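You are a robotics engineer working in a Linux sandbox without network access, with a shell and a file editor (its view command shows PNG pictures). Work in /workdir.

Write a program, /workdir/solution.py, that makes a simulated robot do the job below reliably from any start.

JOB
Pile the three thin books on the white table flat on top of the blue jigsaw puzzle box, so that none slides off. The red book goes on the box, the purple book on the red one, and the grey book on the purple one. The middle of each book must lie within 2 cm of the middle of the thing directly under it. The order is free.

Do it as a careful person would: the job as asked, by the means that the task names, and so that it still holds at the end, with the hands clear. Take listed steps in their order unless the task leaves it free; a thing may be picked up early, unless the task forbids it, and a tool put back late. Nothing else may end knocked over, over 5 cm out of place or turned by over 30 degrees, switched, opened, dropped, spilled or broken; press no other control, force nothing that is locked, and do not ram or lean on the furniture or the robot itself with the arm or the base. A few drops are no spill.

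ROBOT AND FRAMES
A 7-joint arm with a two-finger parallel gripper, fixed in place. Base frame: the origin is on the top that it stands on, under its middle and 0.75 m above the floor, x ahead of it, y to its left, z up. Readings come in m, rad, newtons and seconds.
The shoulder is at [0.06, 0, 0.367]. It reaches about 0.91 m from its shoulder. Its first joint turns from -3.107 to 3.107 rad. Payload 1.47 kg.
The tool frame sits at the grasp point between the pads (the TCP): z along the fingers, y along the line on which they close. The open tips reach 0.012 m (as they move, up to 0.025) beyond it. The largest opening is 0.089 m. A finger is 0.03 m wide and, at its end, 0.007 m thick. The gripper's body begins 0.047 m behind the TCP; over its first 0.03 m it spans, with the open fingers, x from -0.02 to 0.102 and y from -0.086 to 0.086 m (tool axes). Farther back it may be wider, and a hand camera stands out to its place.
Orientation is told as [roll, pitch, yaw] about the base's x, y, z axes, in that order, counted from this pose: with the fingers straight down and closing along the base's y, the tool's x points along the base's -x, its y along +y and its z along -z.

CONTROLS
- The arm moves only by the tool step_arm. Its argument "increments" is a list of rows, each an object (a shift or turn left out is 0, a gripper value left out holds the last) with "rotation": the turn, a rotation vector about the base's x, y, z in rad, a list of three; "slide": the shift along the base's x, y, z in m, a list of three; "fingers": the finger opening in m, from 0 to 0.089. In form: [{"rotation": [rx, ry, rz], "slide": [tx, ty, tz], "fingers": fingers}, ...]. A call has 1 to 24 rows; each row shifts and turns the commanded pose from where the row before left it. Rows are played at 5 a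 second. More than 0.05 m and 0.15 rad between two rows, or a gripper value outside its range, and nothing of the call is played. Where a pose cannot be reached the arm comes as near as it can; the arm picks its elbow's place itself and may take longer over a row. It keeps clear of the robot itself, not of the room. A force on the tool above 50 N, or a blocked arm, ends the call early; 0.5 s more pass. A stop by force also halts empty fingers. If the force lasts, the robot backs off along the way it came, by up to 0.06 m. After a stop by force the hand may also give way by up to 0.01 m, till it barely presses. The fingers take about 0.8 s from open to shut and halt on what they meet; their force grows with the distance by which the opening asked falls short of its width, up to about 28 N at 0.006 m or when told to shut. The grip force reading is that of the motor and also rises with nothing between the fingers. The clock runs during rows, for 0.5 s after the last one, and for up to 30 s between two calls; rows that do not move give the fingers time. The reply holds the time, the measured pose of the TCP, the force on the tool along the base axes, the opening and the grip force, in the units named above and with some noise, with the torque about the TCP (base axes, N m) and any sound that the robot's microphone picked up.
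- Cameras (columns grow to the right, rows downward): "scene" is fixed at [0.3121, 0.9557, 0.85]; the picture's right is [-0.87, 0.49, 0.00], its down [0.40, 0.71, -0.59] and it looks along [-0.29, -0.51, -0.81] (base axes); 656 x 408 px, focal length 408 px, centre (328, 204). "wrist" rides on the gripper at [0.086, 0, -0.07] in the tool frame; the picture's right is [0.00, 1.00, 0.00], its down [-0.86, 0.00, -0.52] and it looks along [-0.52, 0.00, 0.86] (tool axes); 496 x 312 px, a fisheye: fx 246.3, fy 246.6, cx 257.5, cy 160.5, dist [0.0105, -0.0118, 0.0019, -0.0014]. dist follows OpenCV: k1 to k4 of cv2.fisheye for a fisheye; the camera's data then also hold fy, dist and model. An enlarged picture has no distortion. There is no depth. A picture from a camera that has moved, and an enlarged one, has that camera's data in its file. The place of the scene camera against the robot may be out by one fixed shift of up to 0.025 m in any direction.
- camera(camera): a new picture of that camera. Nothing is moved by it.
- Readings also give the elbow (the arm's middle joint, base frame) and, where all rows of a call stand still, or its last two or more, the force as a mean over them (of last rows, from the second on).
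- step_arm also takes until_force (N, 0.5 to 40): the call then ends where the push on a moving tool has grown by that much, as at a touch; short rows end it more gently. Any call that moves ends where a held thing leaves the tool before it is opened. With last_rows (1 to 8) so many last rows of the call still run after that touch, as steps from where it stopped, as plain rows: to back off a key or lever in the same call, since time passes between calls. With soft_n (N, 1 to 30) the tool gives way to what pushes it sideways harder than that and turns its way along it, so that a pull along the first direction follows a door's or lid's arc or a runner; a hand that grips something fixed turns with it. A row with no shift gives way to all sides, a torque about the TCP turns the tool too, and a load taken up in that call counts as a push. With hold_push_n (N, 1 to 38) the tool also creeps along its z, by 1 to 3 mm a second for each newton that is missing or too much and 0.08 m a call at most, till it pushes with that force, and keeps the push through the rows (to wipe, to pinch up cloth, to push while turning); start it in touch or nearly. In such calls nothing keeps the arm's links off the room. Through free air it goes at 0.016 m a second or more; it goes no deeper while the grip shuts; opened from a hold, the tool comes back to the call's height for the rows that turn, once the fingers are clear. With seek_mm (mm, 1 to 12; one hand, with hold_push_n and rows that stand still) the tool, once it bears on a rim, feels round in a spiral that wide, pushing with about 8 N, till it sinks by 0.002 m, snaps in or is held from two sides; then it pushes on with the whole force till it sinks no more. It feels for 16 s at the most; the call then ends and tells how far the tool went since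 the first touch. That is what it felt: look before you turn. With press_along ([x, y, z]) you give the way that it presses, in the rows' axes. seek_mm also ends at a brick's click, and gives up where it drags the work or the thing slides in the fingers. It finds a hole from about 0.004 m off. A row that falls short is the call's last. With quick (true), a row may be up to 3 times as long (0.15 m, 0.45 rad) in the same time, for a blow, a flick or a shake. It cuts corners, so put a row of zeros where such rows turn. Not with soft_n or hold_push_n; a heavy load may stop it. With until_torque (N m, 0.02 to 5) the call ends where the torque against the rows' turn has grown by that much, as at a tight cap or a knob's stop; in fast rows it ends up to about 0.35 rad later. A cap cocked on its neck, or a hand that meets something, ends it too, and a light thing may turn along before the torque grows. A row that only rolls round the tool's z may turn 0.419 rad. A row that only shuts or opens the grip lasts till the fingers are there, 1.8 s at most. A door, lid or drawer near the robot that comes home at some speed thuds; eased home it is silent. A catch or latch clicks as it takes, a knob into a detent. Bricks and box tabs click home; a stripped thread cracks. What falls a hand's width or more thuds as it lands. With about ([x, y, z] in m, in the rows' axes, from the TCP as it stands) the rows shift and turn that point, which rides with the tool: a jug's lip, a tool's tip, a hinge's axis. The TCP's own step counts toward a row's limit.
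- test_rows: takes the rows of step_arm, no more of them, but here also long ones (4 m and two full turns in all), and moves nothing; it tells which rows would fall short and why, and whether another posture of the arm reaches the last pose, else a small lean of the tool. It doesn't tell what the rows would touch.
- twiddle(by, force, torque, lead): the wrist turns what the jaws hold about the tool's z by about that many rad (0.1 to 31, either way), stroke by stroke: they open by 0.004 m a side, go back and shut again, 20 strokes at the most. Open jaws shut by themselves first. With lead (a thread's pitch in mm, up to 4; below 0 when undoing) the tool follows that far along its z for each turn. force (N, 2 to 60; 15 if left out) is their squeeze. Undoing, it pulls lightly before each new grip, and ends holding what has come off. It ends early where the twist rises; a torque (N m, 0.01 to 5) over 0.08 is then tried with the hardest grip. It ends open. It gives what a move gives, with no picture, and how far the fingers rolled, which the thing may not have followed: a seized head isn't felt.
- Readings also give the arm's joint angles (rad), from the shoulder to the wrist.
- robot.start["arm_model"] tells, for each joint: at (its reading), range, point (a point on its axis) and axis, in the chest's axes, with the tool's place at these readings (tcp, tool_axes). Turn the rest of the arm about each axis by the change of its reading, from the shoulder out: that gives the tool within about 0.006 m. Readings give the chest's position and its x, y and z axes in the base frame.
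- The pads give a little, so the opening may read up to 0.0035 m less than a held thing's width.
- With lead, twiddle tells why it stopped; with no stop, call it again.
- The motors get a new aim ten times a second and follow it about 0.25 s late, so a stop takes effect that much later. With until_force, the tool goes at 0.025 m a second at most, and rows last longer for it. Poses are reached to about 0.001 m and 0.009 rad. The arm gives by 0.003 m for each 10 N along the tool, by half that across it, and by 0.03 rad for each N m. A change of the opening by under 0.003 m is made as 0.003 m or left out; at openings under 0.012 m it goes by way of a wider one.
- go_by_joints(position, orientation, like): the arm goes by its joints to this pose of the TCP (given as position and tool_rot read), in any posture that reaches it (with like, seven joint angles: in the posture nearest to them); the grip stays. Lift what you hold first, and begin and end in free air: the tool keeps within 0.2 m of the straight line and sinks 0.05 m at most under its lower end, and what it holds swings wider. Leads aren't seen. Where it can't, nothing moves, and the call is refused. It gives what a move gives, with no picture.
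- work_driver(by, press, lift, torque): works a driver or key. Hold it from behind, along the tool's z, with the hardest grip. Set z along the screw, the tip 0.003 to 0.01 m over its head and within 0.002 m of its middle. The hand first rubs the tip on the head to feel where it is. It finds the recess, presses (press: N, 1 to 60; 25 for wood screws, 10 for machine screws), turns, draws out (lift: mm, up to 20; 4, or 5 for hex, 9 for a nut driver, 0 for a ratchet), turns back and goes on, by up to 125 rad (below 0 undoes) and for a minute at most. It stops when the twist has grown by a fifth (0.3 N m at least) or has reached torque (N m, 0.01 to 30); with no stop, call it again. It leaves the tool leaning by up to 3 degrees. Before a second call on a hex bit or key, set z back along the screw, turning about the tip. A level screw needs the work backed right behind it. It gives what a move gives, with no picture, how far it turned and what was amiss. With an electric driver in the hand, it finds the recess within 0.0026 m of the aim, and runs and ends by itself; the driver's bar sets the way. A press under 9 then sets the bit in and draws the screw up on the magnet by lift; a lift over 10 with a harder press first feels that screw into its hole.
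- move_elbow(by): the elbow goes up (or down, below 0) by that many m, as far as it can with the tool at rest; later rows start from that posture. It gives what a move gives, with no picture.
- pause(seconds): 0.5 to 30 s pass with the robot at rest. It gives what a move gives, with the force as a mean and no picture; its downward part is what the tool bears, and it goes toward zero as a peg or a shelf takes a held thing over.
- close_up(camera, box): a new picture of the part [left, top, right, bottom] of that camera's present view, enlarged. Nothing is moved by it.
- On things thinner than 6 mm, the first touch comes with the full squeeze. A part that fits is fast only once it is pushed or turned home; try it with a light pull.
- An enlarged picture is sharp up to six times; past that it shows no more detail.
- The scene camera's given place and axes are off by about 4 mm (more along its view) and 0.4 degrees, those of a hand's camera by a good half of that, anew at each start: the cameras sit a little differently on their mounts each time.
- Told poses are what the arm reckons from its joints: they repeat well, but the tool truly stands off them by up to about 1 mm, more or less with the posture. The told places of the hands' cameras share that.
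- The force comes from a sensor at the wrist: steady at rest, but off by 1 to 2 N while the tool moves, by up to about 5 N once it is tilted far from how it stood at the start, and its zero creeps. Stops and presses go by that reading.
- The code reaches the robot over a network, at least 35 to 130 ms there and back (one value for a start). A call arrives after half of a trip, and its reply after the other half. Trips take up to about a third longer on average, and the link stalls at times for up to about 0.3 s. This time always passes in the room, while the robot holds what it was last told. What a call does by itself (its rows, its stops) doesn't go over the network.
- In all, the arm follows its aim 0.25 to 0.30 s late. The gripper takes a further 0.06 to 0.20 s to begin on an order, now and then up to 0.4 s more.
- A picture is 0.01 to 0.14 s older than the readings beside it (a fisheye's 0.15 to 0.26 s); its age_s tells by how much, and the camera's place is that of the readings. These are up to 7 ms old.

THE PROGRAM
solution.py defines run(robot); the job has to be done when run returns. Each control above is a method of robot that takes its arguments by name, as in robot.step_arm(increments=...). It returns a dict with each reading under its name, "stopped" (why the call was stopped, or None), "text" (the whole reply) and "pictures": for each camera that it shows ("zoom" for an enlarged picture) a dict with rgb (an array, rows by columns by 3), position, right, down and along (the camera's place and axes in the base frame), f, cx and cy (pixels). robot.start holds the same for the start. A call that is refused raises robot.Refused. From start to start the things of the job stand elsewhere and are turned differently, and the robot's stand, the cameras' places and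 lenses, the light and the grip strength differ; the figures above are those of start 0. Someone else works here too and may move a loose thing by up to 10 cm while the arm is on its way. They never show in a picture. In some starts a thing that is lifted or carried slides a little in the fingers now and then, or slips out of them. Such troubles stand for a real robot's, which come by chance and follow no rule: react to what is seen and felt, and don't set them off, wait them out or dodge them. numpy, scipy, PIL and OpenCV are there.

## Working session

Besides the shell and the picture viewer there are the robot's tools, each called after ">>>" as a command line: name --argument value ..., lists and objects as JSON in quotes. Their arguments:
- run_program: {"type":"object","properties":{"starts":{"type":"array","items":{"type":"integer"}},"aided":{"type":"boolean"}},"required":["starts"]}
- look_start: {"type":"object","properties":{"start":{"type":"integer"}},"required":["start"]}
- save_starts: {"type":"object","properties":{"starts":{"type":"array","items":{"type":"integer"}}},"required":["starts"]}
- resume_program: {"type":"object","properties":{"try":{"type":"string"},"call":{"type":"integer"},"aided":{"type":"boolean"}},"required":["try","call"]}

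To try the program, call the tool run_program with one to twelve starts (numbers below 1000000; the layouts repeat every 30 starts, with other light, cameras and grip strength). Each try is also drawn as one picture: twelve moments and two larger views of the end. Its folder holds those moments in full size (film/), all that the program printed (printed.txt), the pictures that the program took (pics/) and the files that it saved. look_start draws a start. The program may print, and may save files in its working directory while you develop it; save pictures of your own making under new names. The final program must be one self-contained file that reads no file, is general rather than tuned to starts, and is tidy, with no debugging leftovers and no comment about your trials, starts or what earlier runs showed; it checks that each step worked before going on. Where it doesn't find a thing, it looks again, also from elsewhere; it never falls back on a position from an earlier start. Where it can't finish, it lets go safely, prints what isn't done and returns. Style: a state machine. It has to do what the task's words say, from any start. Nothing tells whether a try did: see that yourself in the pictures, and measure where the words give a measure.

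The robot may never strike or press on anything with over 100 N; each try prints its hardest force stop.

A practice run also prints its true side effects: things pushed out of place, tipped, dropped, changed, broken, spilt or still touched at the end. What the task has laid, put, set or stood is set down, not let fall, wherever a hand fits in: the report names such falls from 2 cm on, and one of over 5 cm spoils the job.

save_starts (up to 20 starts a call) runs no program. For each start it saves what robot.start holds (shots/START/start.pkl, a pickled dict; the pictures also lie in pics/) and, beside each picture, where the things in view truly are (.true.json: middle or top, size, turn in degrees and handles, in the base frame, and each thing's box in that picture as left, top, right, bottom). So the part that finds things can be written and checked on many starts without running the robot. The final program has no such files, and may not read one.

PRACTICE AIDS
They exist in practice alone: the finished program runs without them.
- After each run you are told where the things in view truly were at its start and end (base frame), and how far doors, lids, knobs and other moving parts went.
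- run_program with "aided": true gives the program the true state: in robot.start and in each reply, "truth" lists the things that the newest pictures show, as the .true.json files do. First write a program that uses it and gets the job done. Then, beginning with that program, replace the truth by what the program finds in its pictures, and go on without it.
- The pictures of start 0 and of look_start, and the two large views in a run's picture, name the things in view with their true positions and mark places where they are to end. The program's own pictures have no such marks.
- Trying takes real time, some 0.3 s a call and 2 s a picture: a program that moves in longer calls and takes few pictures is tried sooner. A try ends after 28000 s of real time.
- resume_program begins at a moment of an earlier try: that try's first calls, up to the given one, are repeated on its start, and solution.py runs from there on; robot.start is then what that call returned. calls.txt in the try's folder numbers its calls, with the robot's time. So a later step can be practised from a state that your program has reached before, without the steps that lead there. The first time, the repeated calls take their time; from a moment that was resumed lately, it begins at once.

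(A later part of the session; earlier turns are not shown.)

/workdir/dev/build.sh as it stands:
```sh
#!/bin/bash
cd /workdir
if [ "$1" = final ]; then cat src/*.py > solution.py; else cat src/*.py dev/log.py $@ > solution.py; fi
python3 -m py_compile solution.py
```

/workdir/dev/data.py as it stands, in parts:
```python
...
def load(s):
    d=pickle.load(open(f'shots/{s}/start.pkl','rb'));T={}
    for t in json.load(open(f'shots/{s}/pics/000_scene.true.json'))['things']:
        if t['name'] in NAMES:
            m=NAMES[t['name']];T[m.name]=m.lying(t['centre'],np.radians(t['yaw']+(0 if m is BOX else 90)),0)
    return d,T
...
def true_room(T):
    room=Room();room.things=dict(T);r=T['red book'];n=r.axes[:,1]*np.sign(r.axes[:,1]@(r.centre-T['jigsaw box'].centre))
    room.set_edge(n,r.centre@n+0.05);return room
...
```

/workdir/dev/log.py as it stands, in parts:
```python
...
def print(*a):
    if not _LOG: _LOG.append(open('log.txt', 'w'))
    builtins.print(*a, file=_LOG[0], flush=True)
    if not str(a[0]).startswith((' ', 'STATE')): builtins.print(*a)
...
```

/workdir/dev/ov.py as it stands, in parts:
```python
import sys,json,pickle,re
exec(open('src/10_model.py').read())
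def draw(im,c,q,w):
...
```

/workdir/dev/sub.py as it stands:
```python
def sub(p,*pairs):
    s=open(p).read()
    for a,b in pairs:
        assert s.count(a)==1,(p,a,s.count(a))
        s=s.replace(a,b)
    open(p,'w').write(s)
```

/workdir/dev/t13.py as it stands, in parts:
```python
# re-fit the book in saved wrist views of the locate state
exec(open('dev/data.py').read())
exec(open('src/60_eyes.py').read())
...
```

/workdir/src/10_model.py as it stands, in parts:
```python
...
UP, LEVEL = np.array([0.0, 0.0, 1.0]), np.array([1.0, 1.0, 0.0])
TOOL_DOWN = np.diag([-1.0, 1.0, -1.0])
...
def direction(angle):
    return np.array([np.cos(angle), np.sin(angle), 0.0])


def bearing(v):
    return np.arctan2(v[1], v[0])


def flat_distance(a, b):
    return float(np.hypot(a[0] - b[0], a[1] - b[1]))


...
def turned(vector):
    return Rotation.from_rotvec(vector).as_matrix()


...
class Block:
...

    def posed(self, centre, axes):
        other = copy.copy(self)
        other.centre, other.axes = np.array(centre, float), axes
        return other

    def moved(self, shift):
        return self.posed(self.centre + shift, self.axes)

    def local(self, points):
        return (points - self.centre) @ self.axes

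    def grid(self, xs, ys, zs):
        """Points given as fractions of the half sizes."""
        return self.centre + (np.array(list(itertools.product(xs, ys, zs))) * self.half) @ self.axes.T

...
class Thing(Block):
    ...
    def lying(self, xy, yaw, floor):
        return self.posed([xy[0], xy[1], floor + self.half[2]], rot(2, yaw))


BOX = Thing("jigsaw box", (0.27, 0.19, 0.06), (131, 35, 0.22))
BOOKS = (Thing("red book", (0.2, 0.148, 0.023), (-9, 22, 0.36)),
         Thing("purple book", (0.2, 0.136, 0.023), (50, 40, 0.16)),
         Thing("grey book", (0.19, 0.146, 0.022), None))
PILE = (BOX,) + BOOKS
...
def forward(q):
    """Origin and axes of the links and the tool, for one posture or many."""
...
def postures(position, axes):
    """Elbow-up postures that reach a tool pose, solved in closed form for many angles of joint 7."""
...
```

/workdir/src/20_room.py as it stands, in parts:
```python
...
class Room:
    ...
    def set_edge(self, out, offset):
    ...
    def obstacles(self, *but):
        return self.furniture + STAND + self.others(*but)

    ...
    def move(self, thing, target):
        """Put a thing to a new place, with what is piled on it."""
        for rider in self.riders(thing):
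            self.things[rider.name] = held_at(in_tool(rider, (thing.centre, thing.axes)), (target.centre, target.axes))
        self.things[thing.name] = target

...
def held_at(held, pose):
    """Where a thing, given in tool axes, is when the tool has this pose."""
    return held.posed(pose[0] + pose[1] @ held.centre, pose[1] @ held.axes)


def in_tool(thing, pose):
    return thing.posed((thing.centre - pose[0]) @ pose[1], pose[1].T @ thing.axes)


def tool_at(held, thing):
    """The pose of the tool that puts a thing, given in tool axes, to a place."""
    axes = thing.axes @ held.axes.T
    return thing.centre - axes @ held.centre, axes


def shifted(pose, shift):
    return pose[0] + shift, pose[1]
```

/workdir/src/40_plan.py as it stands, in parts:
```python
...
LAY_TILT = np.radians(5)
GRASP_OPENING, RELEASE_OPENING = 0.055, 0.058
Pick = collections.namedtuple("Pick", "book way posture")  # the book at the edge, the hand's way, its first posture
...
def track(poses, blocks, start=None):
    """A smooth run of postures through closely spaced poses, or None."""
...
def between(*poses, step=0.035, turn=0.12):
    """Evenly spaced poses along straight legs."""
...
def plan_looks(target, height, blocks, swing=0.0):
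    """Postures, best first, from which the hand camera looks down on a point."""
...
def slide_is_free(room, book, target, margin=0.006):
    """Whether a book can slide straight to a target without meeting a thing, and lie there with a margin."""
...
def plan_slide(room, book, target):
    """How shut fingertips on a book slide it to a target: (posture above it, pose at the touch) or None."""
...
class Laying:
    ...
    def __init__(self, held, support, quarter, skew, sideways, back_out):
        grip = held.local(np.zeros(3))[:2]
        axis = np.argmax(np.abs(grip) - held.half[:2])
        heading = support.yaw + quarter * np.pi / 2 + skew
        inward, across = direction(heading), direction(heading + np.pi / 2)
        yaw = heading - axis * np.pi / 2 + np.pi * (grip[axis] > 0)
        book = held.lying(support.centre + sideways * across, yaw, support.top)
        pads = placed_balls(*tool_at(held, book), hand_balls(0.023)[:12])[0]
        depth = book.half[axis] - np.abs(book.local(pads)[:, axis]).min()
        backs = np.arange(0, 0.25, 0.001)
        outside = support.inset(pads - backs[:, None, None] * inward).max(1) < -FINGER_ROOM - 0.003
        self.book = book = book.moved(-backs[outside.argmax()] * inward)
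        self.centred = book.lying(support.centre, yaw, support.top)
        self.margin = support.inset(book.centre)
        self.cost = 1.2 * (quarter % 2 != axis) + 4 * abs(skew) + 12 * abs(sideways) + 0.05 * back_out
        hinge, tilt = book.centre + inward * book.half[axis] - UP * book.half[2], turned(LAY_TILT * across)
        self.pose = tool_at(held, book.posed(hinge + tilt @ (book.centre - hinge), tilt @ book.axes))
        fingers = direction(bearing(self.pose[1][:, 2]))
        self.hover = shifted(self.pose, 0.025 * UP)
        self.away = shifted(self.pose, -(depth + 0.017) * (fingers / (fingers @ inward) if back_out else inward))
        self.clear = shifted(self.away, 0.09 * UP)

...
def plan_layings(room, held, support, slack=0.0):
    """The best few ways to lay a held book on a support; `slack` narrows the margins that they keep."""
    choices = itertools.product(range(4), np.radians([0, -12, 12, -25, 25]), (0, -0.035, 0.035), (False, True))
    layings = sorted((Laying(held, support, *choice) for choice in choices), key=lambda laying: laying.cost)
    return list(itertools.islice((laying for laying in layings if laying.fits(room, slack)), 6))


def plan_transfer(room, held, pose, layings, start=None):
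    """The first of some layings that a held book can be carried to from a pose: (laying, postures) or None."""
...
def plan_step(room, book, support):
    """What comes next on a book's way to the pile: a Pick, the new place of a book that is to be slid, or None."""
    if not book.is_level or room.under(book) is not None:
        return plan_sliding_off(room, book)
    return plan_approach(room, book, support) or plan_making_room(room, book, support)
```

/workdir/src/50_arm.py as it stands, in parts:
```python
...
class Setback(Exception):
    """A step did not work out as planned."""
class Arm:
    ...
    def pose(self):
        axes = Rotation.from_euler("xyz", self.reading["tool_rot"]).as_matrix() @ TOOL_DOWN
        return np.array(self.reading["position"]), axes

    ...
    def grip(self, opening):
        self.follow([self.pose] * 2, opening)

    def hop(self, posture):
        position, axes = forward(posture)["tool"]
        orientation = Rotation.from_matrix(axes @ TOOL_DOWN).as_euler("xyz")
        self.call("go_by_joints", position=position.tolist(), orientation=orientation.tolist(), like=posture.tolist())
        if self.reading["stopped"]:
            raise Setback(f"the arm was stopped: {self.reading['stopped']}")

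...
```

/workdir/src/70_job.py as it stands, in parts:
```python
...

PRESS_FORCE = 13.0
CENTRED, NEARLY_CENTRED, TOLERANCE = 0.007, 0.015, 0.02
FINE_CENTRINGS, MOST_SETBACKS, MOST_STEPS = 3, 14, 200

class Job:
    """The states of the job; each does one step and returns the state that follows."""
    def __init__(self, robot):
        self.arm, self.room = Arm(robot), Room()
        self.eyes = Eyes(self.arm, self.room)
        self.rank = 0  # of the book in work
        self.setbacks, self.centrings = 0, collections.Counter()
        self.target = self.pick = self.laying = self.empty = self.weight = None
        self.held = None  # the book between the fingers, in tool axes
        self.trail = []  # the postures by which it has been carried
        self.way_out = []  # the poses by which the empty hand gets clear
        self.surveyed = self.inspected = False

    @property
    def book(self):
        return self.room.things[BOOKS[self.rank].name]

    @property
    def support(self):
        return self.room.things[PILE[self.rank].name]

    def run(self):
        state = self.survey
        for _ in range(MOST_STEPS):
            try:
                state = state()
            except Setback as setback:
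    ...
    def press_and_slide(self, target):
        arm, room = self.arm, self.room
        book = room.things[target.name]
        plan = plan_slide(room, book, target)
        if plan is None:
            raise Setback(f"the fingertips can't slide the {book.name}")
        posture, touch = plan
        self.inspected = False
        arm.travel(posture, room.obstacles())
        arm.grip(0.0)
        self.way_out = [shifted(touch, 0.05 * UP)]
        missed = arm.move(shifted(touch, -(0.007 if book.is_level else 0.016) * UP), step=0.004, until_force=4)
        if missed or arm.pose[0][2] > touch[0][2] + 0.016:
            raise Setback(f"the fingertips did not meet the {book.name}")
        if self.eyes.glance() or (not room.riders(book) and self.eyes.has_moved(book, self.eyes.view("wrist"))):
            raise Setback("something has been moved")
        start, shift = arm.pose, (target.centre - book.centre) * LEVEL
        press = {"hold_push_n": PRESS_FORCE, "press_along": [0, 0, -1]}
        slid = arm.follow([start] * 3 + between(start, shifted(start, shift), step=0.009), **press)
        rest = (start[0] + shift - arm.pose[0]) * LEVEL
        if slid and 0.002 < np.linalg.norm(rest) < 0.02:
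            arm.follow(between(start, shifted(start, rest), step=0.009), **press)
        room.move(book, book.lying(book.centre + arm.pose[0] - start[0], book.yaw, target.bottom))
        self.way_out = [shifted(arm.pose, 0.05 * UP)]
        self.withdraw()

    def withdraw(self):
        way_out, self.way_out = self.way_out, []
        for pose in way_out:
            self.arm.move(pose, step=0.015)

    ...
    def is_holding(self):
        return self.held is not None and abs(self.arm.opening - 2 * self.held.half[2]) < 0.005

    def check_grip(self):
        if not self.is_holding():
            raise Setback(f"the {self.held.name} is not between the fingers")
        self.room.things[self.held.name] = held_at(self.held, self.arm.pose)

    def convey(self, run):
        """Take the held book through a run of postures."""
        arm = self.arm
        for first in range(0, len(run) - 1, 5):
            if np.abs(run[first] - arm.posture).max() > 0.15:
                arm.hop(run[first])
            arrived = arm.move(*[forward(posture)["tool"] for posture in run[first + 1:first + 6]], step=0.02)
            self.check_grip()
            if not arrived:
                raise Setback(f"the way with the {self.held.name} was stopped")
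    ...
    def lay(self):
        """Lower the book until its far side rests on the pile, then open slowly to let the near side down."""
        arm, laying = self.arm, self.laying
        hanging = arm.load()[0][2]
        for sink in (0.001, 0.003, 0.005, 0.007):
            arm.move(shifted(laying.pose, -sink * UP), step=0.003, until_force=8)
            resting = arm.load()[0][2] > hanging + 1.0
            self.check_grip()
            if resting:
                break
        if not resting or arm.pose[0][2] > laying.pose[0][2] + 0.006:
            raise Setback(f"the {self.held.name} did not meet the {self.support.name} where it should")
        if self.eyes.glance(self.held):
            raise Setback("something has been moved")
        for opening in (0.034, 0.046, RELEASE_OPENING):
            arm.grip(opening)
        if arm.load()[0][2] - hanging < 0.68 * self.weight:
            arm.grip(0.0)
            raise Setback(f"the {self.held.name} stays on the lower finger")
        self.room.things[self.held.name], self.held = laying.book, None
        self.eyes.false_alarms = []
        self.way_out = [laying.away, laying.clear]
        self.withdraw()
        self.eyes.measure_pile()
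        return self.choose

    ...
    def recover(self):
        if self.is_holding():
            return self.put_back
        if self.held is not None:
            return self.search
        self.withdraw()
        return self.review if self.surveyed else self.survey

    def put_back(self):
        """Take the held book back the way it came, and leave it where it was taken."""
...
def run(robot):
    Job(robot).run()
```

```bash
cd /workdir && rm -rf dev/src_018 && cp -r src dev/src_018 && cat > /tmp/e1.py <<'EOF'
import sys; sys.path.insert(0,'dev')
from sub import sub
sub('src/70_job.py',
('''        self.held = None  # the book between the fingers, in tool axes
''','''        self.held = None  # the book between the fingers, in tool axes
        self.droop = 0.0  # how much lower than that its far side may hang
'''),
('''        arm.grip(0.0)
        self.held, self.trail = in_tool(book, arm.pose), [arm.posture]
        self.check_grip()
        return self.lift
''','''        arm.grip(0.0)
        if abs(arm.opening - 2 * book.half[2]) > 0.004:
            arm.grip(GRASP_OPENING)
            raise Setback(f"the fingers did not shut on the {book.name}")
        self.held, self.droop, self.trail = in_tool(book, arm.pose), 0.0, [arm.posture]
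        return self.lift
'''),
('''        return self.held is not None and abs(self.arm.opening - 2 * self.held.half[2]) < 0.005

    def check_grip(self):
        if not self.is_holding():
            raise Setback(f"the {self.held.name} is not between the fingers")
        self.room.things[self.held.name] = held_at(self.held, self.arm.pose)

    def convey(self, run):
        """Take the held book through a run of postures."""
        arm = self.arm
        for first in range(0, len(run) - 1, 5):
            if np.abs(run[first] - arm.posture).max() > 0.15:
                arm.hop(run[first])
            arrived = arm.move(*[forward(posture)["tool"] for posture in run[first + 1:first + 6]], step=0.02)
            self.check_grip()
''','''        return self.arm.opening > self.held.half[2]

    def check_grip(self):
        """Make sure of the book in the fingers; if it has tipped in them, it pries them apart."""
        held = self.held
        if not self.is_holding():
            raise Setback(f"the {held.name} is not between the fingers")
        tip = np.arctan((self.arm.opening - 2 * held.half[2] - 0.001) / PRYING_LEVER)
        self.droop = max(self.droop, np.sin(tip) * np.linalg.norm(held.grid([-1, 1], [-1, 1], [0]), axis=1).max())
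        self.room.things[held.name] = held_at(held, self.arm.pose)

    def convey(self, run):
        """Take the held book through a run of postures, higher by as much as it droops."""
        arm = self.arm
        for first in range(0, len(run) - 1, 2):
            poses = [shifted(forward(posture)["tool"], self.droop * UP) for posture in run[first:first + 3]]
            planned = min(postures(*poses[0]), key=lambda q: np.abs(q - run[first]).sum(), default=arm.posture)
            if np.abs(planned - arm.posture).max() > 0.15:
                arm.hop(planned)
            arrived = arm.move(*poses, step=0.02)
            self.check_grip()
'''),
('''        arm, laying = self.arm, self.laying
        hanging = arm.load()[0][2]
''','''        arm, laying = self.arm, self.laying
        arm.move(shifted(laying.hover, self.droop * UP))
        hanging = arm.load()[0][2]
'''),
('''            arm.grip(0.0)
            raise Setback(f"the {self.held.name} stays on the lower finger")
''','''            raise Setback(f"the {self.held.name} stays on the lower finger")
'''),
('''        if self.is_holding():
            return self.put_back
        if self.held is not None:
            return self.search
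        self.withdraw()
''','''        if self.held is not None:
            self.arm.grip(0.0)
            return self.put_back if self.is_holding() else self.search
        self.withdraw()
'''),
('''            if self.is_holding():
                self.put_back()
            self.withdraw()
''','''            if self.held is not None:
                self.arm.grip(0.0)
                if self.is_holding():
                    self.put_back()
            self.withdraw()
'''),
('''PRESS_FORCE = 13.0
''','''PRESS_FORCE = 13.0
PRYING_LEVER = 0.018  # between the places where a tipped book bears on the upper and on the lower pad
'''))
EOF
python3 /tmp/e1.py && cat > dev/p1.py <<'EOF'
# undisturbed (or one thing moved) layouts: play the planner through.  p1.py a b [move seed]
exec(open('dev/data.py').read())
import time,sys
mode=sys.argv[3] if len(sys.argv)>3 else ''
seed=int(sys.argv[4]) if len(sys.argv)>4 else 0
for s in range(int(sys.argv[1]),int(sys.argv[2])):
    rng=np.random.default_rng(seed*100+s)
    d,T=load(s);room=true_room(T);row='%2d'%s
    if mode=='move':
        while True:
            m=list(T.values())[rng.integers(4)];m=T['jigsaw box'] if rng.random()<.3 else m
            t=m.posed(m.centre+direction(rng.uniform(0,7))*rng.uniform(.05,.1),m.axes)
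            if slide_is_free(room,t,t) and room.depth(t.centre)>0.045: room.things[t.name]=t;break
        row+=' '+m.name[:3]
    for m,sm in zip(BOOKS,PILE):
        t0=time.time();note='';r=None
        for step in range(7):
            book,support=room.things[m.name],room.things[sm.name]
            r=plan_step(room,book,support)
            if r is None or isinstance(r,Pick): break
            old=room.things[r.name]
            if not plan_slide(room,old,r): note+=' NOSLIDE'
            note+=' %s%.2f'%(r.name[:1],flat_distance(old.centre,r.centre));room.move(old,r)
        if not isinstance(r,Pick): row+=' | NOPICK'+note;break
        target,way,_=r;held=in_tool(target,way[-1]);lay,run=plan_transfer(room,held,way[-1],plan_layings(room,held,support))
        depth=min(room.depth(held_at(held,forward(q)['tool']).centre) for q in run)
        high=max(forward(q)['tool'][0][2] for q in run)
        room.things[m.name]=lay.book
        if not plan_looks(lay.book.centre,0.27,room.obstacles()): row+=' NOLOOK2'
        low=room.things[BOX.name]
        for b in BOOKS[:BOOKS.index(m)+1]:
            b=room.things[b.name];sh=(low.centre-b.centre)*[1,1,0]
            if np.linalg.norm(sh)>.005:
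                if not plan_slide(room,b,b.moved(sh)): note+=' NOSLIDE2'+b.name[:3]
                room.move(b,b.moved(sh))
            low=room.things[b.name]
        row+=' |%s lev%3.0f c%.1f m%2.0f n%2d d%3.0f h%3.0f %.0fs'%(note,1000*np.linalg.norm(held.centre),lay.cost,lay.margin*1000,len(run),depth*1000,high*1000,time.time()-t0)
    print(row,flush=True)
EOF
export OMP_NUM_THREADS=1; (python3 dev/p1.py 0 15 > /tmp/a.txt & python3 dev/p1.py 15 30 > /tmp/b.txt; wait); cat /tmp/a.txt /tmp/b.txt
```

```text
 0 | r0.02 lev 75 c2.5 m25 n13 d 28 h109 48s | p0.02 lev 72 c1.3 m22 n21 d 28 h131 21s | g0.08 lev 73 c0.0 m31 n15 d 28 h154 2s
 1 | r0.03 lev 69 c1.6 m32 n11 d 28 h109 2s | p0.02 lev 81 c2.2 m43 n16 d 28 h131 9s | g0.14 lev 73 c0.0 m31 n16 d 28 h154 3s
 2 | r0.02 lev 69 c1.2 m31 n13 d 28 h109 5s | p0.03 lev 71 c1.2 m28 n15 d 28 h131 12s | g0.20 lev 68 c1.2 m30 n15 d 28 h154 8s
 3 | r0.03 lev 69 c1.3 m31 n14 d 28 h109 5s | p0.02 lev 68 c0.0 m27 n18 d 28 h131 2s | g0.54 lev 63 c0.0 m29 n19 d 28 h154 3s
 4 | r0.05 lev 69 c1.2 m31 n17 d 28 h109 27s | p0.22 lev 72 c2.5 m25 n17 d 28 h131 67s | g0.02 lev 68 c1.2 m31 n23 d 28 h154 10s
 5 | r0.02 lev 75 c1.3 m25 n13 d 28 h109 4s | p0.02 lev 66 c0.0 m28 n21 d 28 h131 2s | g0.22 lev 68 c0.0 m31 n16 d 28 h154 1s
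 6 | r0.02 lev 69 c0.5 m32 n15 d 28 h109 3s | p0.02 lev 66 c0.1 m28 n22 d 28 h131 2s | g0.18 lev 68 c0.0 m31 n17 d 28 h154 1s
 7 | r0.02 lev 69 c0.0 m31 n11 d 28 h109 1s | p0.02 lev 64 c0.0 m28 n14 d 28 h131 1s | g0.42 lev 63 c0.0 m29 n14 d 28 h154 1s
 8 | r0.03 lev 69 c1.2 m31 n14 d 28 h109 5s | p0.02 lev 71 c2.2 m24 n19 d 28 h131 20s | g0.54 lev 63 c0.4 m29 n21 d 28 h154 8s
 9 | r0.03 lev 69 c0.0 m31 n17 d 28 h109 1s | p0.02 lev 64 c0.0 m28 n22 d 28 h131 1s | g0.18 lev 68 c0.0 m31 n20 d 28 h154 1s
10 | r0.02 lev 69 c0.0 m31 n15 d 28 h109 1s | p0.02 lev 64 c0.0 m28 n21 d 28 h131 1s | g0.12 lev 68 c0.0 m31 n17 d 28 h154 1s
11 | r0.02 lev 67 c0.0 m31 n17 d 28 h109 1s | p0.24 lev 64 c0.0 m28 n18 d 28 h131 1s | g0.02 lev 63 c0.0 m29 n21 d 28 h154 1s
12 | r0.02 lev 69 c1.2 m31 n13 d 28 h109 4s | p0.02 lev 71 c2.0 m24 n20 d 28 h131 12s | g0.16 lev 74 c0.4 m31 n20 d 28 h154 10s
13 | r0.02 lev 69 c1.2 m31 n16 d 28 h109 4s | p0.02 lev 68 c1.6 m27 n18 d 28 h131 8s | g0.12 lev 68 c1.2 m31 n18 d 28 h154 6s
14 | r0.03 lev 69 c1.2 m31 n11 d 28 h109 3s | p0.02 lev 80 c2.2 m35 n17 d 28 h131 13s | g0.14 lev 74 c0.0 m31 n16 d 28 h154 3s
15 | r0.02 lev 69 c1.2 m31 n15 d 28 h109 5s | p0.02 lev 78 c2.2 m23 n20 d 28 h131 13s | g0.38 lev 70 c0.0 m29 n19 d 28 h154 3s
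16 | r0.02 lev 74 c0.1 m32 n15 d 28 h109 4s | p0.02 lev 66 c0.0 m28 n21 d 28 h131 2s | g0.12 lev 68 c0.0 m31 n16 d 28 h154 1s
17 | r0.02 lev 74 c0.0 m32 n22 d 28 h109 4s | p0.18 lev 66 c0.0 m29 n23 d 28 h131 1s | g0.02 lev 68 c0.0 m30 n24 d 28 h154 2s
18 | r0.05 lev 69 c1.2 m31 n15 d 28 h109 4s | g0.34 p0.38 lev 71 c2.2 m24 n17 d 28 h131 57s | g0.39 lev 63 c0.4 m29 n20 d 28 h154 3s
19 | r0.02 lev 75 c0.0 m31 n15 d 28 h109 4s | p0.02 lev 64 c0.0 m28 n21 d 28 h131 2s | g0.22 lev 68 c0.0 m30 n18 d 28 h154 2s
20 | r0.03 lev 69 c1.2 m31 n13 d 28 h109 3s | p0.08 lev 71 c1.6 m28 n25 d 28 h131 55s | g0.18 lev 68 c1.2 m31 n15 d 28 h154 7s
21 | r0.02 lev 69 c0.4 m31 n13 d 28 h109 3s | p0.02 lev 64 c0.4 m28 n15 d 28 h131 5s | g0.42 lev 63 c0.0 m29 n15 d 28 h154 1s
22 | r0.03 lev 69 c0.4 m31 n18 d 28 h109 6s | p0.02 lev 64 c0.0 m28 n23 d 28 h131 1s | g0.54 lev 63 c0.0 m29 n25 d 28 h154 3s
23 | r0.02 lev 69 c0.0 m31 n16 d 28 h109 1s | p0.02 lev 64 c0.0 m28 n23 d 28 h131 1s | g0.42 lev 63 c0.0 m29 n22 d 28 h154 2s
24 | r0.03 lev 69 c0.0 m31 n10 d 28 h109 1s | p0.02 lev 64 c0.0 m28 n15 d 28 h131 1s | g0.18 lev 68 c0.0 m31 n14 d 28 h154 1s
25 | r0.03 lev 69 c0.0 m31 n13 d 28 h109 1s | p0.02 lev 64 c0.0 m28 n17 d 28 h131 2s | g0.18 lev 68 c0.0 m31 n16 d 28 h154 2s
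26 | r0.02 lev 75 c0.9 m26 n13 d 28 h109 5s | p0.02 lev 66 c0.0 m29 n20 d 28 h131 3s | g0.12 lev 68 c0.0 m31 n15 d 28 h154 1s
27 | r0.03 lev 69 c1.2 m31 n16 d 28 h109 4s | p0.06 lev 78 c2.2 m23 n23 d 28 h131 12s | g0.14 lev 74 c0.0 m31 n19 d 28 h154 4s
28 | r0.03 lev 69 c0.1 m31 n19 d 28 h109 1s | p0.02 lev 66 c0.0 m28 n25 d 28 h131 1s | g0.18 lev 68 c0.0 m31 n20 d 28 h154 1s
29 | r0.03 lev 69 c0.0 m31 n14 d 28 h109 1s | p0.02 lev 64 c0.0 m28 n18 d 28 h131 1s | g0.18 lev 68 c0.0 m31 n17 d 28 h154 2s
```

```bash
cd /workdir && diff dev/src_018/70_job.py src/70_job.py | head -100; grep -n -E " (11[5-9]|12[0-6])\.[0-9] s" runs/018_start25/calls.txt
```

```text
4a5
> PRYING_LEVER = 0.018  # between the places where a tipped book bears on the upper and on the lower pad
18a20
>         self.droop = 0.0  # how much lower than that its far side may hang
170,171c172,175
<         self.held, self.trail = in_tool(book, arm.pose), [arm.posture]
<         self.check_grip()
---
>         if abs(arm.opening - 2 * book.half[2]) > 0.004:
>             arm.grip(GRASP_OPENING)
>             raise Setback(f"the fingers did not shut on the {book.name}")
>         self.held, self.droop, self.trail = in_tool(book, arm.pose), 0.0, [arm.posture]
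185c189
<         return self.held is not None and abs(self.arm.opening - 2 * self.held.half[2]) < 0.005
---
>         return self.arm.opening > self.held.half[2]
187a192,193
>         """Make sure of the book in the fingers; if it has tipped in them, it pries them apart."""
>         held = self.held
189,190c195,198
<             raise Setback(f"the {self.held.name} is not between the fingers")
<         self.room.things[self.held.name] = held_at(self.held, self.arm.pose)
---
>             raise Setback(f"the {held.name} is not between the fingers")
>         tip = np.arctan((self.arm.opening - 2 * held.half[2] - 0.001) / PRYING_LEVER)
>         self.droop = max(self.droop, np.sin(tip) * np.linalg.norm(held.grid([-1, 1], [-1, 1], [0]), axis=1).max())
>         self.room.things[held.name] = held_at(held, self.arm.pose)
193c201
<         """Take the held book through a run of postures."""
---
>         """Take the held book through a run of postures, higher by as much as it droops."""
195,198c203,208
<         for first in range(0, len(run) - 1, 5):
<             if np.abs(run[first] - arm.posture).max() > 0.15:
<                 arm.hop(run[first])
<             arrived = arm.move(*[forward(posture)["tool"] for posture in run[first + 1:first + 6]], step=0.02)
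---
>         for first in range(0, len(run) - 1, 2):
>             poses = [shifted(forward(posture)["tool"], self.droop * UP) for posture in run[first:first + 3]]
>             planned = min(postures(*poses[0]), key=lambda q: np.abs(q - run[first]).sum(), default=arm.posture)
>             if np.abs(planned - arm.posture).max() > 0.15:
>                 arm.hop(planned)
>             arrived = arm.move(*poses, step=0.02)
219a230
>         arm.move(shifted(laying.hover, self.droop * UP))
234d244
<             arm.grip(0.0)
246,247d255
<         if self.is_holding():
<             return self.put_back
249c257,258
<             return self.search
---
>             self.arm.grip(0.0)
>             return self.put_back if self.is_holding() else self.search
278,279c287,290
<             if self.is_holding():
<                 self.put_back()
---
>             if self.held is not None:
>                 self.arm.grip(0.0)
>                 if self.is_holding():
>                     self.put_back()
88:88 115.9 s step_arm
89:89 117.0 s pause
90:90 117.0 s camera
91:91 118.5 s step_arm
92:92 119.8 s step_arm
93:93 120.8 s pause
94:94 123.9 s step_arm
95:95 125.5 s step_arm
```

```bash
cd /workdir
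cat > dev/res25.py <<'EOF'

# ---- development: resume with a tipped book in the fingers
def run(robot):
    job = Job(robot)
    d = pickle.load(open('/workdir/runs/018_start25/view031.pkl', 'rb')) if False else None
    M = {m.name: m for m in PILE}
    for name, xy, yaw in (('red book', (0.515, 0.179), 63), ('purple book', (0.326, 0.029), 45), ('jigsaw box', (0.263, 0.375), 67), ('grey book', (0.684, 0.385), 45)):
        job.room.things[name] = M[name].lying(xy, np.radians(yaw), 0.0)
    job.room.set_edge(direction(np.radians(EDGE[0])), EDGE[1])
    job.eyes.shifts = {k: np.array(v) for k, v in SHIFTS.items()}
    at = np.array([0.4962, 0.0757, 0.0112]), Rotation.from_euler('xyz', [-1.573, -0.002, -3.119]).as_matrix() @ TOOL_DOWN
    job.held, job.surveyed, job.weight = in_tool(job.book, at), True, 4.8
    f = at[1][:, 2]
    job.pick = Pick(job.book, [shifted(at, -0.053 * f + 0.11 * UP), shifted(at, -0.053 * f), at], None)
    job.way_out = job.pick.way[1::-1]
    job.trail = track(between(at, shifted(at, 0.085 * UP), job.arm.pose)[::-1], job.room.obstacles(job.held), job.arm.posture)[::-1]
    job.check_grip()
    print('  droop', job.droop)
    job.survey = getattr(job, FIRST)
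    if STOP:
        def stop(): return None
        job.choose = stop
    job.run()
EOF
grep EDGE runs/018_start25/log.txt
```

```text
  EDGE -44.90 0.2613 shift {'scene': array([-0.0052,  0.0141,  0.0138]), 'wrist': array([0.0002, 0.0007, 0.    ])}
```

```bash
cd /workdir && sed -i '/pickle.load/d' dev/res25.py && cat >> dev/res25.py <<'EOF'
EDGE = (-44.9, 0.2613)
SHIFTS = {'scene': [-0.0052,  0.0141,  0.0138], 'wrist': [0.0002, 0.0007, 0.]}
FIRST, STOP = 'carry', True
EOF
dev/build.sh dev/res25.py
```

```text
(no output)
```

>>> resume_program --try "018_start25" --call 94 --aided true

```text
start 25: the program ran to its end; ended at 170 s after 32 calls; force stops 0; side effects: none; picture: runs/019_start25/film.png
truly, at the start (base frame, m): book mountain roads middle [0.502, 0.205, 0.012], turned 135.0 degrees; box of jigsaw puzzle middle [0.263, 0.376, 0.03], turned 67.0 degrees; book garden stories middle [0.325, 0.028, 0.012], turned 135.0 degrees; book desert cooking middle [0.682, 0.386, 0.011], turned 135.0 degrees
truly, at the end (base frame, m): book mountain roads middle [0.518, 0.185, 0.012], turned 144.0 degrees; box of jigsaw puzzle middle [0.263, 0.376, 0.03], turned 67.0 degrees; book garden stories middle [0.325, 0.028, 0.012], turned 135.0 degrees; book desert cooking middle [0.682, 0.386, 0.011], turned 135.0 degrees
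carry: something has been moved
Not done: the red book does not lie on the jigsaw box; the purple book does not lie on the red book; the grey book does not lie on the purple book.
```

```bash
cd /workdir && grep -v refine runs/019_start25/log.txt | cut -c1-220 | sed 's/ q\[.*\]//' | head -50
```

```text
  droop 0.06604221066056609
STATE carry 0
    125.7 go_by_joints {'dq': 0.01} p[0.4356, 0.1041, 0.1798] r[-1.548, -0.01, -3.105] F[0.6, 0.1, -4.8] M[-0.45, 0.09, 0.09] w0.0288 g28 
    127.1 step_arm {'n': 4} p[0.4052, 0.1186, 0.1808] r[-1.543, -0.009, -3.098] F[0.9, 0.3, -4.7] M[-0.47, 0.09, 0.16] w0.0288 g28 
    128.6 step_arm {'n': 5} p[0.3463, 0.148, 0.1804] r[-1.525, -0.026, -3.074] F[0.6, 0.4, -4.8] M[-0.48, 0.07, 0.13] w0.0275 g28 
    130.2 step_arm {'n': 5} p[0.2866, 0.1774, 0.1797] r[-1.504, -0.042, -3.058] F[0.8, 0.2, -4.8] M[-0.47, 0.06, 0.15] w0.0275 g28 
    131.6 step_arm {'n': 4} p[0.2561, 0.1925, 0.1804] r[-1.499, -0.04, -3.051] F[0.8, 0.3, -4.7] M[-0.48, 0.07, 0.13] w0.0275 g28 
      picture 1 scene [('red', [0.271, 0.298, 0.152], 73), ('jig', [0.263, 0.376, 0.03], 0), ('pur', [0.325, 0.028, 0.012], 90), ('gre', [0.682, 0.386, 0.011], 90)]
  END carry cpu 0.9 red[0.268 0.297 0.172] 67 err[-3 -1 20] pur[0.326 0.029 0.012] 45 err[ 1  1 -1] jig[0.263 0.375 0.03 ] 67 err[ 0 -1  0] gre[0.684 0.385 0.011] 45 err[ 2 -1  0]
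carry: something has been moved
STATE recover 0
    132.5 step_arm {'n': 1} p[0.2563, 0.1924, 0.1803] r[-1.499, -0.04, -3.051] F[0.8, 0.3, -4.7] M[-0.48, 0.06, 0.13] w0.0275 g28 
  END recover cpu 0.0 red[0.268 0.297 0.172] 67 err[-3 -1 20] pur[0.326 0.029 0.012] 45 err[ 1  1 -1] jig[0.263 0.375 0.03 ] 67 err[ 0 -1  0] gre[0.684 0.385 0.011] 45 err[ 2 -1  0]
STATE put_back 0
    134.1 step_arm {'n': 5} p[0.3159, 0.1632, 0.1796] r[-1.512, -0.031, -3.068] F[1.0, 0.3, -5.0] M[-0.46, 0.07, 0.14] w0.0275 g28 
    135.2 go_by_joints {'dq': 0.14} p[0.3156, 0.1635, 0.1798] r[-1.512, -0.031, -3.068] F[0.8, 0.2, -4.7] M[-0.48, 0.07, 0.13] w0.0275 g28 
    136.8 step_arm {'n': 5} p[0.3768, 0.1331, 0.1804] r[-1.532, -0.023, -3.084] F[0.8, 0.2, -4.8] M[-0.49, 0.08, 0.1] w0.0275 g28 
    138.3 step_arm {'n': 5} p[0.4345, 0.1045, 0.1807] r[-1.55, -0.005, -3.109] F[0.9, 0.1, -4.8] M[-0.48, 0.11, 0.12] w0.0275 g28 
    139.5 step_arm {'n': 3} p[0.436, 0.1038, 0.1807] r[-1.553, -0.002, -3.098] F[0.7, 0.1, -5.0] M[-0.45, 0.1, 0.09] w0.0275 g28 
    141.1 step_arm {'n': 5} p[0.4957, 0.0753, 0.1616] r[-1.573, -0.005, -3.123] F[0.6, 0.4, -5.2] M[-0.42, 0.12, 0.1] w0.0275 g28 
    142.7 step_arm {'n': 5} p[0.497, 0.0763, 0.1054] r[-1.571, -0.003, -3.124] F[1.1, 0.2, -4.6] M[-0.5, 0.11, 0.16] w0.0275 g28 
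    148.0 step_arm {'until_force': 8, 'n': 24} p[0.4965, 0.0762, 0.0359] r[-1.575, -0.005, -3.115] F[0.5, 0.2, -4.0] M[-0.28, 0.11, 0.12] w0.0252 g28 
    150.2 step_arm {'until_force': 8, 'n': 8} p[0.4968, 0.0761, 0.0134] r[-1.581, -0.003, -3.112] F[0.7, 0.0, -2.1] M[-0.09, 0.02, 0.19] w0.0232 g28 
    151.4 step_arm {'n': 1} p[0.4967, 0.0761, 0.0134] r[-1.572, -0.007, -3.112] F[0.8, 0.2, 0.1] M[-0.03, -0.01, 0.12] w0.0547 g0 
  END put_back cpu 0.1 red[0.515 0.18  0.012] 63 err[ 244 -118 -140] pur[0.326 0.029 0.012] 45 err[ 1  1 -1] jig[0.263 0.375 0.03 ] 67 err[ 0 -1  0] gre[0.684 0.385 0.011] 45 err[ 2 -1  0]
STATE recover 0
    152.7 step_arm {'n': 4} p[0.4975, 0.0236, 0.0106] r[-1.569, 0.004, -3.121] F[0.8, 0.3, 0.0] M[0.0, -0.01, 0.12] w0.0547 g0 
    154.9 step_arm {'n': 8} p[0.4966, 0.0228, 0.1207] r[-1.576, -0.003, -3.117] F[0.8, 0.2, 0.0] M[0.0, 0.0, 0.14] w0.0547 g0 
  END recover cpu 0.0 red[0.515 0.18  0.012] 63 err[ 244 -118 -140] pur[0.326 0.029 0.012] 45 err[ 1  1 -1] jig[0.263 0.375 0.03 ] 67 err[ 0 -1  0] gre[0.684 0.385 0.011] 45 err[ 2 -1  0]
STATE review 0
      picture 2 scene [('red', [0.518, 0.185, 0.012], 90), ('jig', [0.263, 0.376, 0.03], 0), ('pur', [0.325, 0.028, 0.012], 90), ('gre', [0.682, 0.386, 0.011], 90)]
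    156.8 go_by_joints {'dq': 0.01} p[0.4081, 0.0116, 0.182] r[-0.873, 0.489, -2.531] F[0.7, 1.4, 0.2] M[-0.12, 0.06, 0.12] w0.0547 g0 
    158.3 go_by_joints {'dq': 0.02} p[0.3315, -0.026, 0.2072] r[0.002, 0.363, -1.462] F[0.0, 0.5, -0.2] M[-0.07, 0.01, 0.01] w0.0547 g0 
    159.4 pause {} p[0.3319, -0.0261, 0.2074] r[0.0, 0.365, -1.466] F[0.1, 0.4, -0.1] M[-0.05, 0.02, 0.01] w0.0547 g0 
      picture 3 wrist [('red', [0.518, 0.185, 0.012], 90), ('jig', [0.263, 0.376, 0.03], 0), ('pur', [0.325, 0.028, 0.012], 90), ('gre', [0.682, 0.386, 0.011], 90)]
    161.3 go_by_joints {'dq': 0.01} p[0.5652, 0.0897, 0.2383] r[-0.028, 0.216, -1.431] F[0.1, 0.5, -0.2] M[-0.06, 0.01, 0.01] w0.0547 g0 
    163.8 go_by_joints {'dq': 0.01} p[0.6855, 0.3296, 0.2059] r[-0.002, 0.366, -1.539] F[-0.2, 0.5, -0.2] M[-0.06, -0.03, 0.0] w0.0547 g0 
    164.8 pause {} p[0.6855, 0.3296, 0.2058] r[-0.002, 0.366, -1.539] F[-0.1, 0.3, -0.2] M[-0.05, -0.03, 0.0] w0.0547 g0 
      picture 4 wrist [('red', [0.518, 0.185, 0.012], 90), ('jig', [0.263, 0.376, 0.03], 0), ('pur', [0.325, 0.028, 0.012], 90), ('gre', [0.682, 0.386, 0.011], 90)]
    167.4 go_by_joints {'dq': 0.03} p[0.4827, 0.3887, 0.2444] r[0.009, 0.286, -1.194] F[-0.2, 0.7, 0.0] M[-0.1, -0.03, 0.0] w0.0547 g0 
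    169.0 go_by_joints {'dq': 0.03} p[0.2918, 0.3287, 0.2435] r[0.002, 0.365, -1.024] F[-0.1, 0.6, 0.2] M[-0.09, -0.02, 0.02] w0.0547 g0 
    170.0 pause {} p[0.2921, 0.329, 0.2443] r[0.003, 0.365, -1.018] F[-0.2, 0.8, 0.1] M[-0.12, -0.02, 0.01] w0.0547 g0 
      picture 5 wrist [('red', [0.518, 0.185, 0.012], 90), ('jig', [0.263, 0.376, 0.03], 0), ('pur', [0.325, 0.028, 0.012], 90), ('gre', [0.682, 0.386, 0.011], 90)]
  END review cpu 1.0 red[0.515 0.18  0.012] 63 err[-3 -5 -1] pur[0.326 0.028 0.012] 45 err[ 1  0 -1] jig[0.263 0.375 0.03 ] 67 err[ 0 -1  0] gre[0.684 0.385 0.011] 46 err[ 2 -1  0]
STATE let_go 0
  END let_go cpu 0.0 red[0.515 0.18  0.012] 63 err[-3 -5 -1] pur[0.326 0.028 0.012] 45 err[ 1  0 -1] jig[0.263 0.375 0.03 ] 67 err[ 0 -1  0] gre[0.684 0.385 0.011] 46 err[ 2 -1  0]
Not done: the red book does not lie on the jigsaw box; the purple book does not lie on the red book; the grey book does not lie on the purple book.
```

View /workdir/runs/019_start25/film.png

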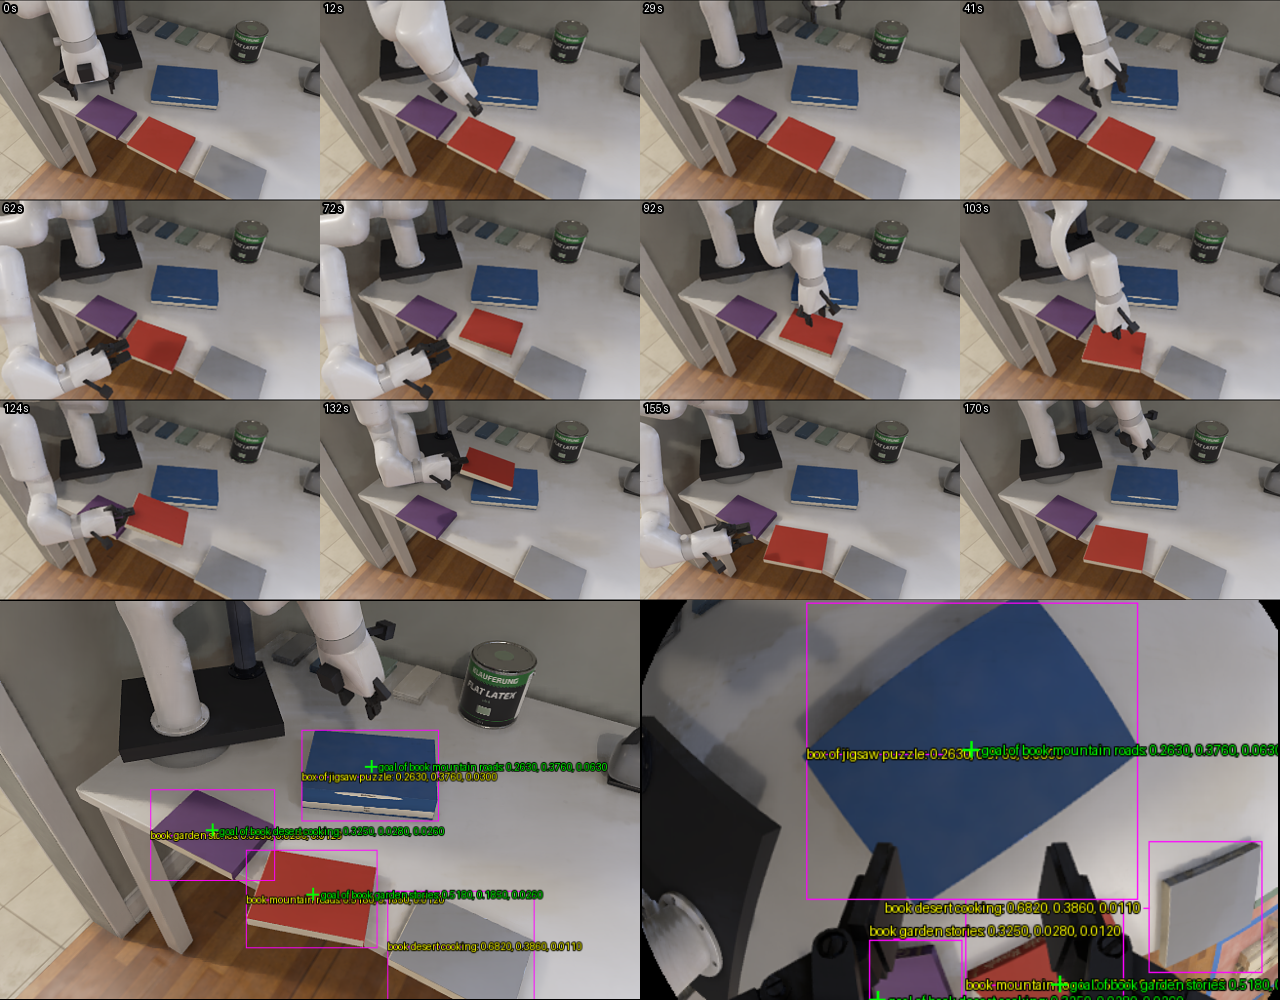

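```bash
cd /workdir && cat > /tmp/e2.py <<'EOF'
import sys; sys.path.insert(0,'dev')
from sub import sub
sub('src/70_job.py',
('''        held = self.held
        if not self.is_holding():
            raise Setback(f"the {held.name} is not between the fingers")
        tip = np.arctan((self.arm.opening - 2 * held.half[2] - 0.001) / PRYING_LEVER)
        self.droop = max(self.droop, np.sin(tip) * np.linalg.norm(held.grid([-1, 1], [-1, 1], [0]), axis=1).max())
        self.room.things[held.name] = held_at(held, self.arm.pose)
''','''        if not self.is_holding():
            raise Setback(f"the {self.held.name} is not between the fingers")
        book, hinge = held_at(self.held, self.arm.pose), self.arm.pose[0]
        angle = np.arctan(max(self.arm.opening - 2 * book.half[2] - 0.001, 0) / PRYING_LEVER)
        self.room.things[book.name] = book.tipped(hinge, angle * direction(bearing(book.centre - hinge) + np.pi / 2))
        self.droop = max(self.droop, np.sin(angle) * np.linalg.norm(book.corners - hinge, axis=1).max())
'''))
sub('src/10_model.py',
('''    def posed(self, centre, axes):
''','''    @property
    def corners(self):
        return self.grid([-1, 1], [-1, 1], [-1, 1])

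    def posed(self, centre, axes):
'''),
('''    def local(self, points):
''','''    def tipped(self, hinge, turn):
        return self.posed(hinge + turned(turn) @ (self.centre - hinge), turned(turn) @ self.axes)

    def local(self, points):
'''))
sub('src/40_plan.py',
('''        hinge, tilt = book.centre + inward * book.half[axis] - UP * book.half[2], turned(LAY_TILT * across)
        self.pose = tool_at(held, book.posed(hinge + tilt @ (book.centre - hinge), tilt @ book.axes))
''','''        hinge = book.centre + inward * book.half[axis] - UP * book.half[2]
        self.pose = tool_at(held, book.tipped(hinge, LAY_TILT * across))
'''))
EOF
python3 /tmp/e2.py && dev/build.sh dev/res25.py
```

```text
(no output)
```

>>> resume_program --try "018_start25" --call 94 --aided true

```text
start 25: the program ran to its end; ended at 157 s after 23 calls; force stops 0; side effects: none; picture: runs/020_start25/film.png
truly, at the start (base frame, m): book mountain roads middle [0.502, 0.205, 0.012], turned 135.0 degrees; box of jigsaw puzzle middle [0.263, 0.376, 0.03], turned 67.0 degrees; book garden stories middle [0.325, 0.028, 0.012], turned 135.0 degrees; book desert cooking middle [0.682, 0.386, 0.011], turned 135.0 degrees
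truly, at the end (base frame, m): book mountain roads middle [0.27, 0.298, 0.071], turned 107.0 degrees; box of jigsaw puzzle middle [0.263, 0.376, 0.03], turned 67.0 degrees; book garden stories middle [0.325, 0.028, 0.012], turned 135.0 degrees; book desert cooking middle [0.682, 0.386, 0.011], turned 135.0 degrees
Not done: the red book is off the middle of the jigsaw box; the purple book does not lie on the red book; the grey book does not lie on the purple book.
```

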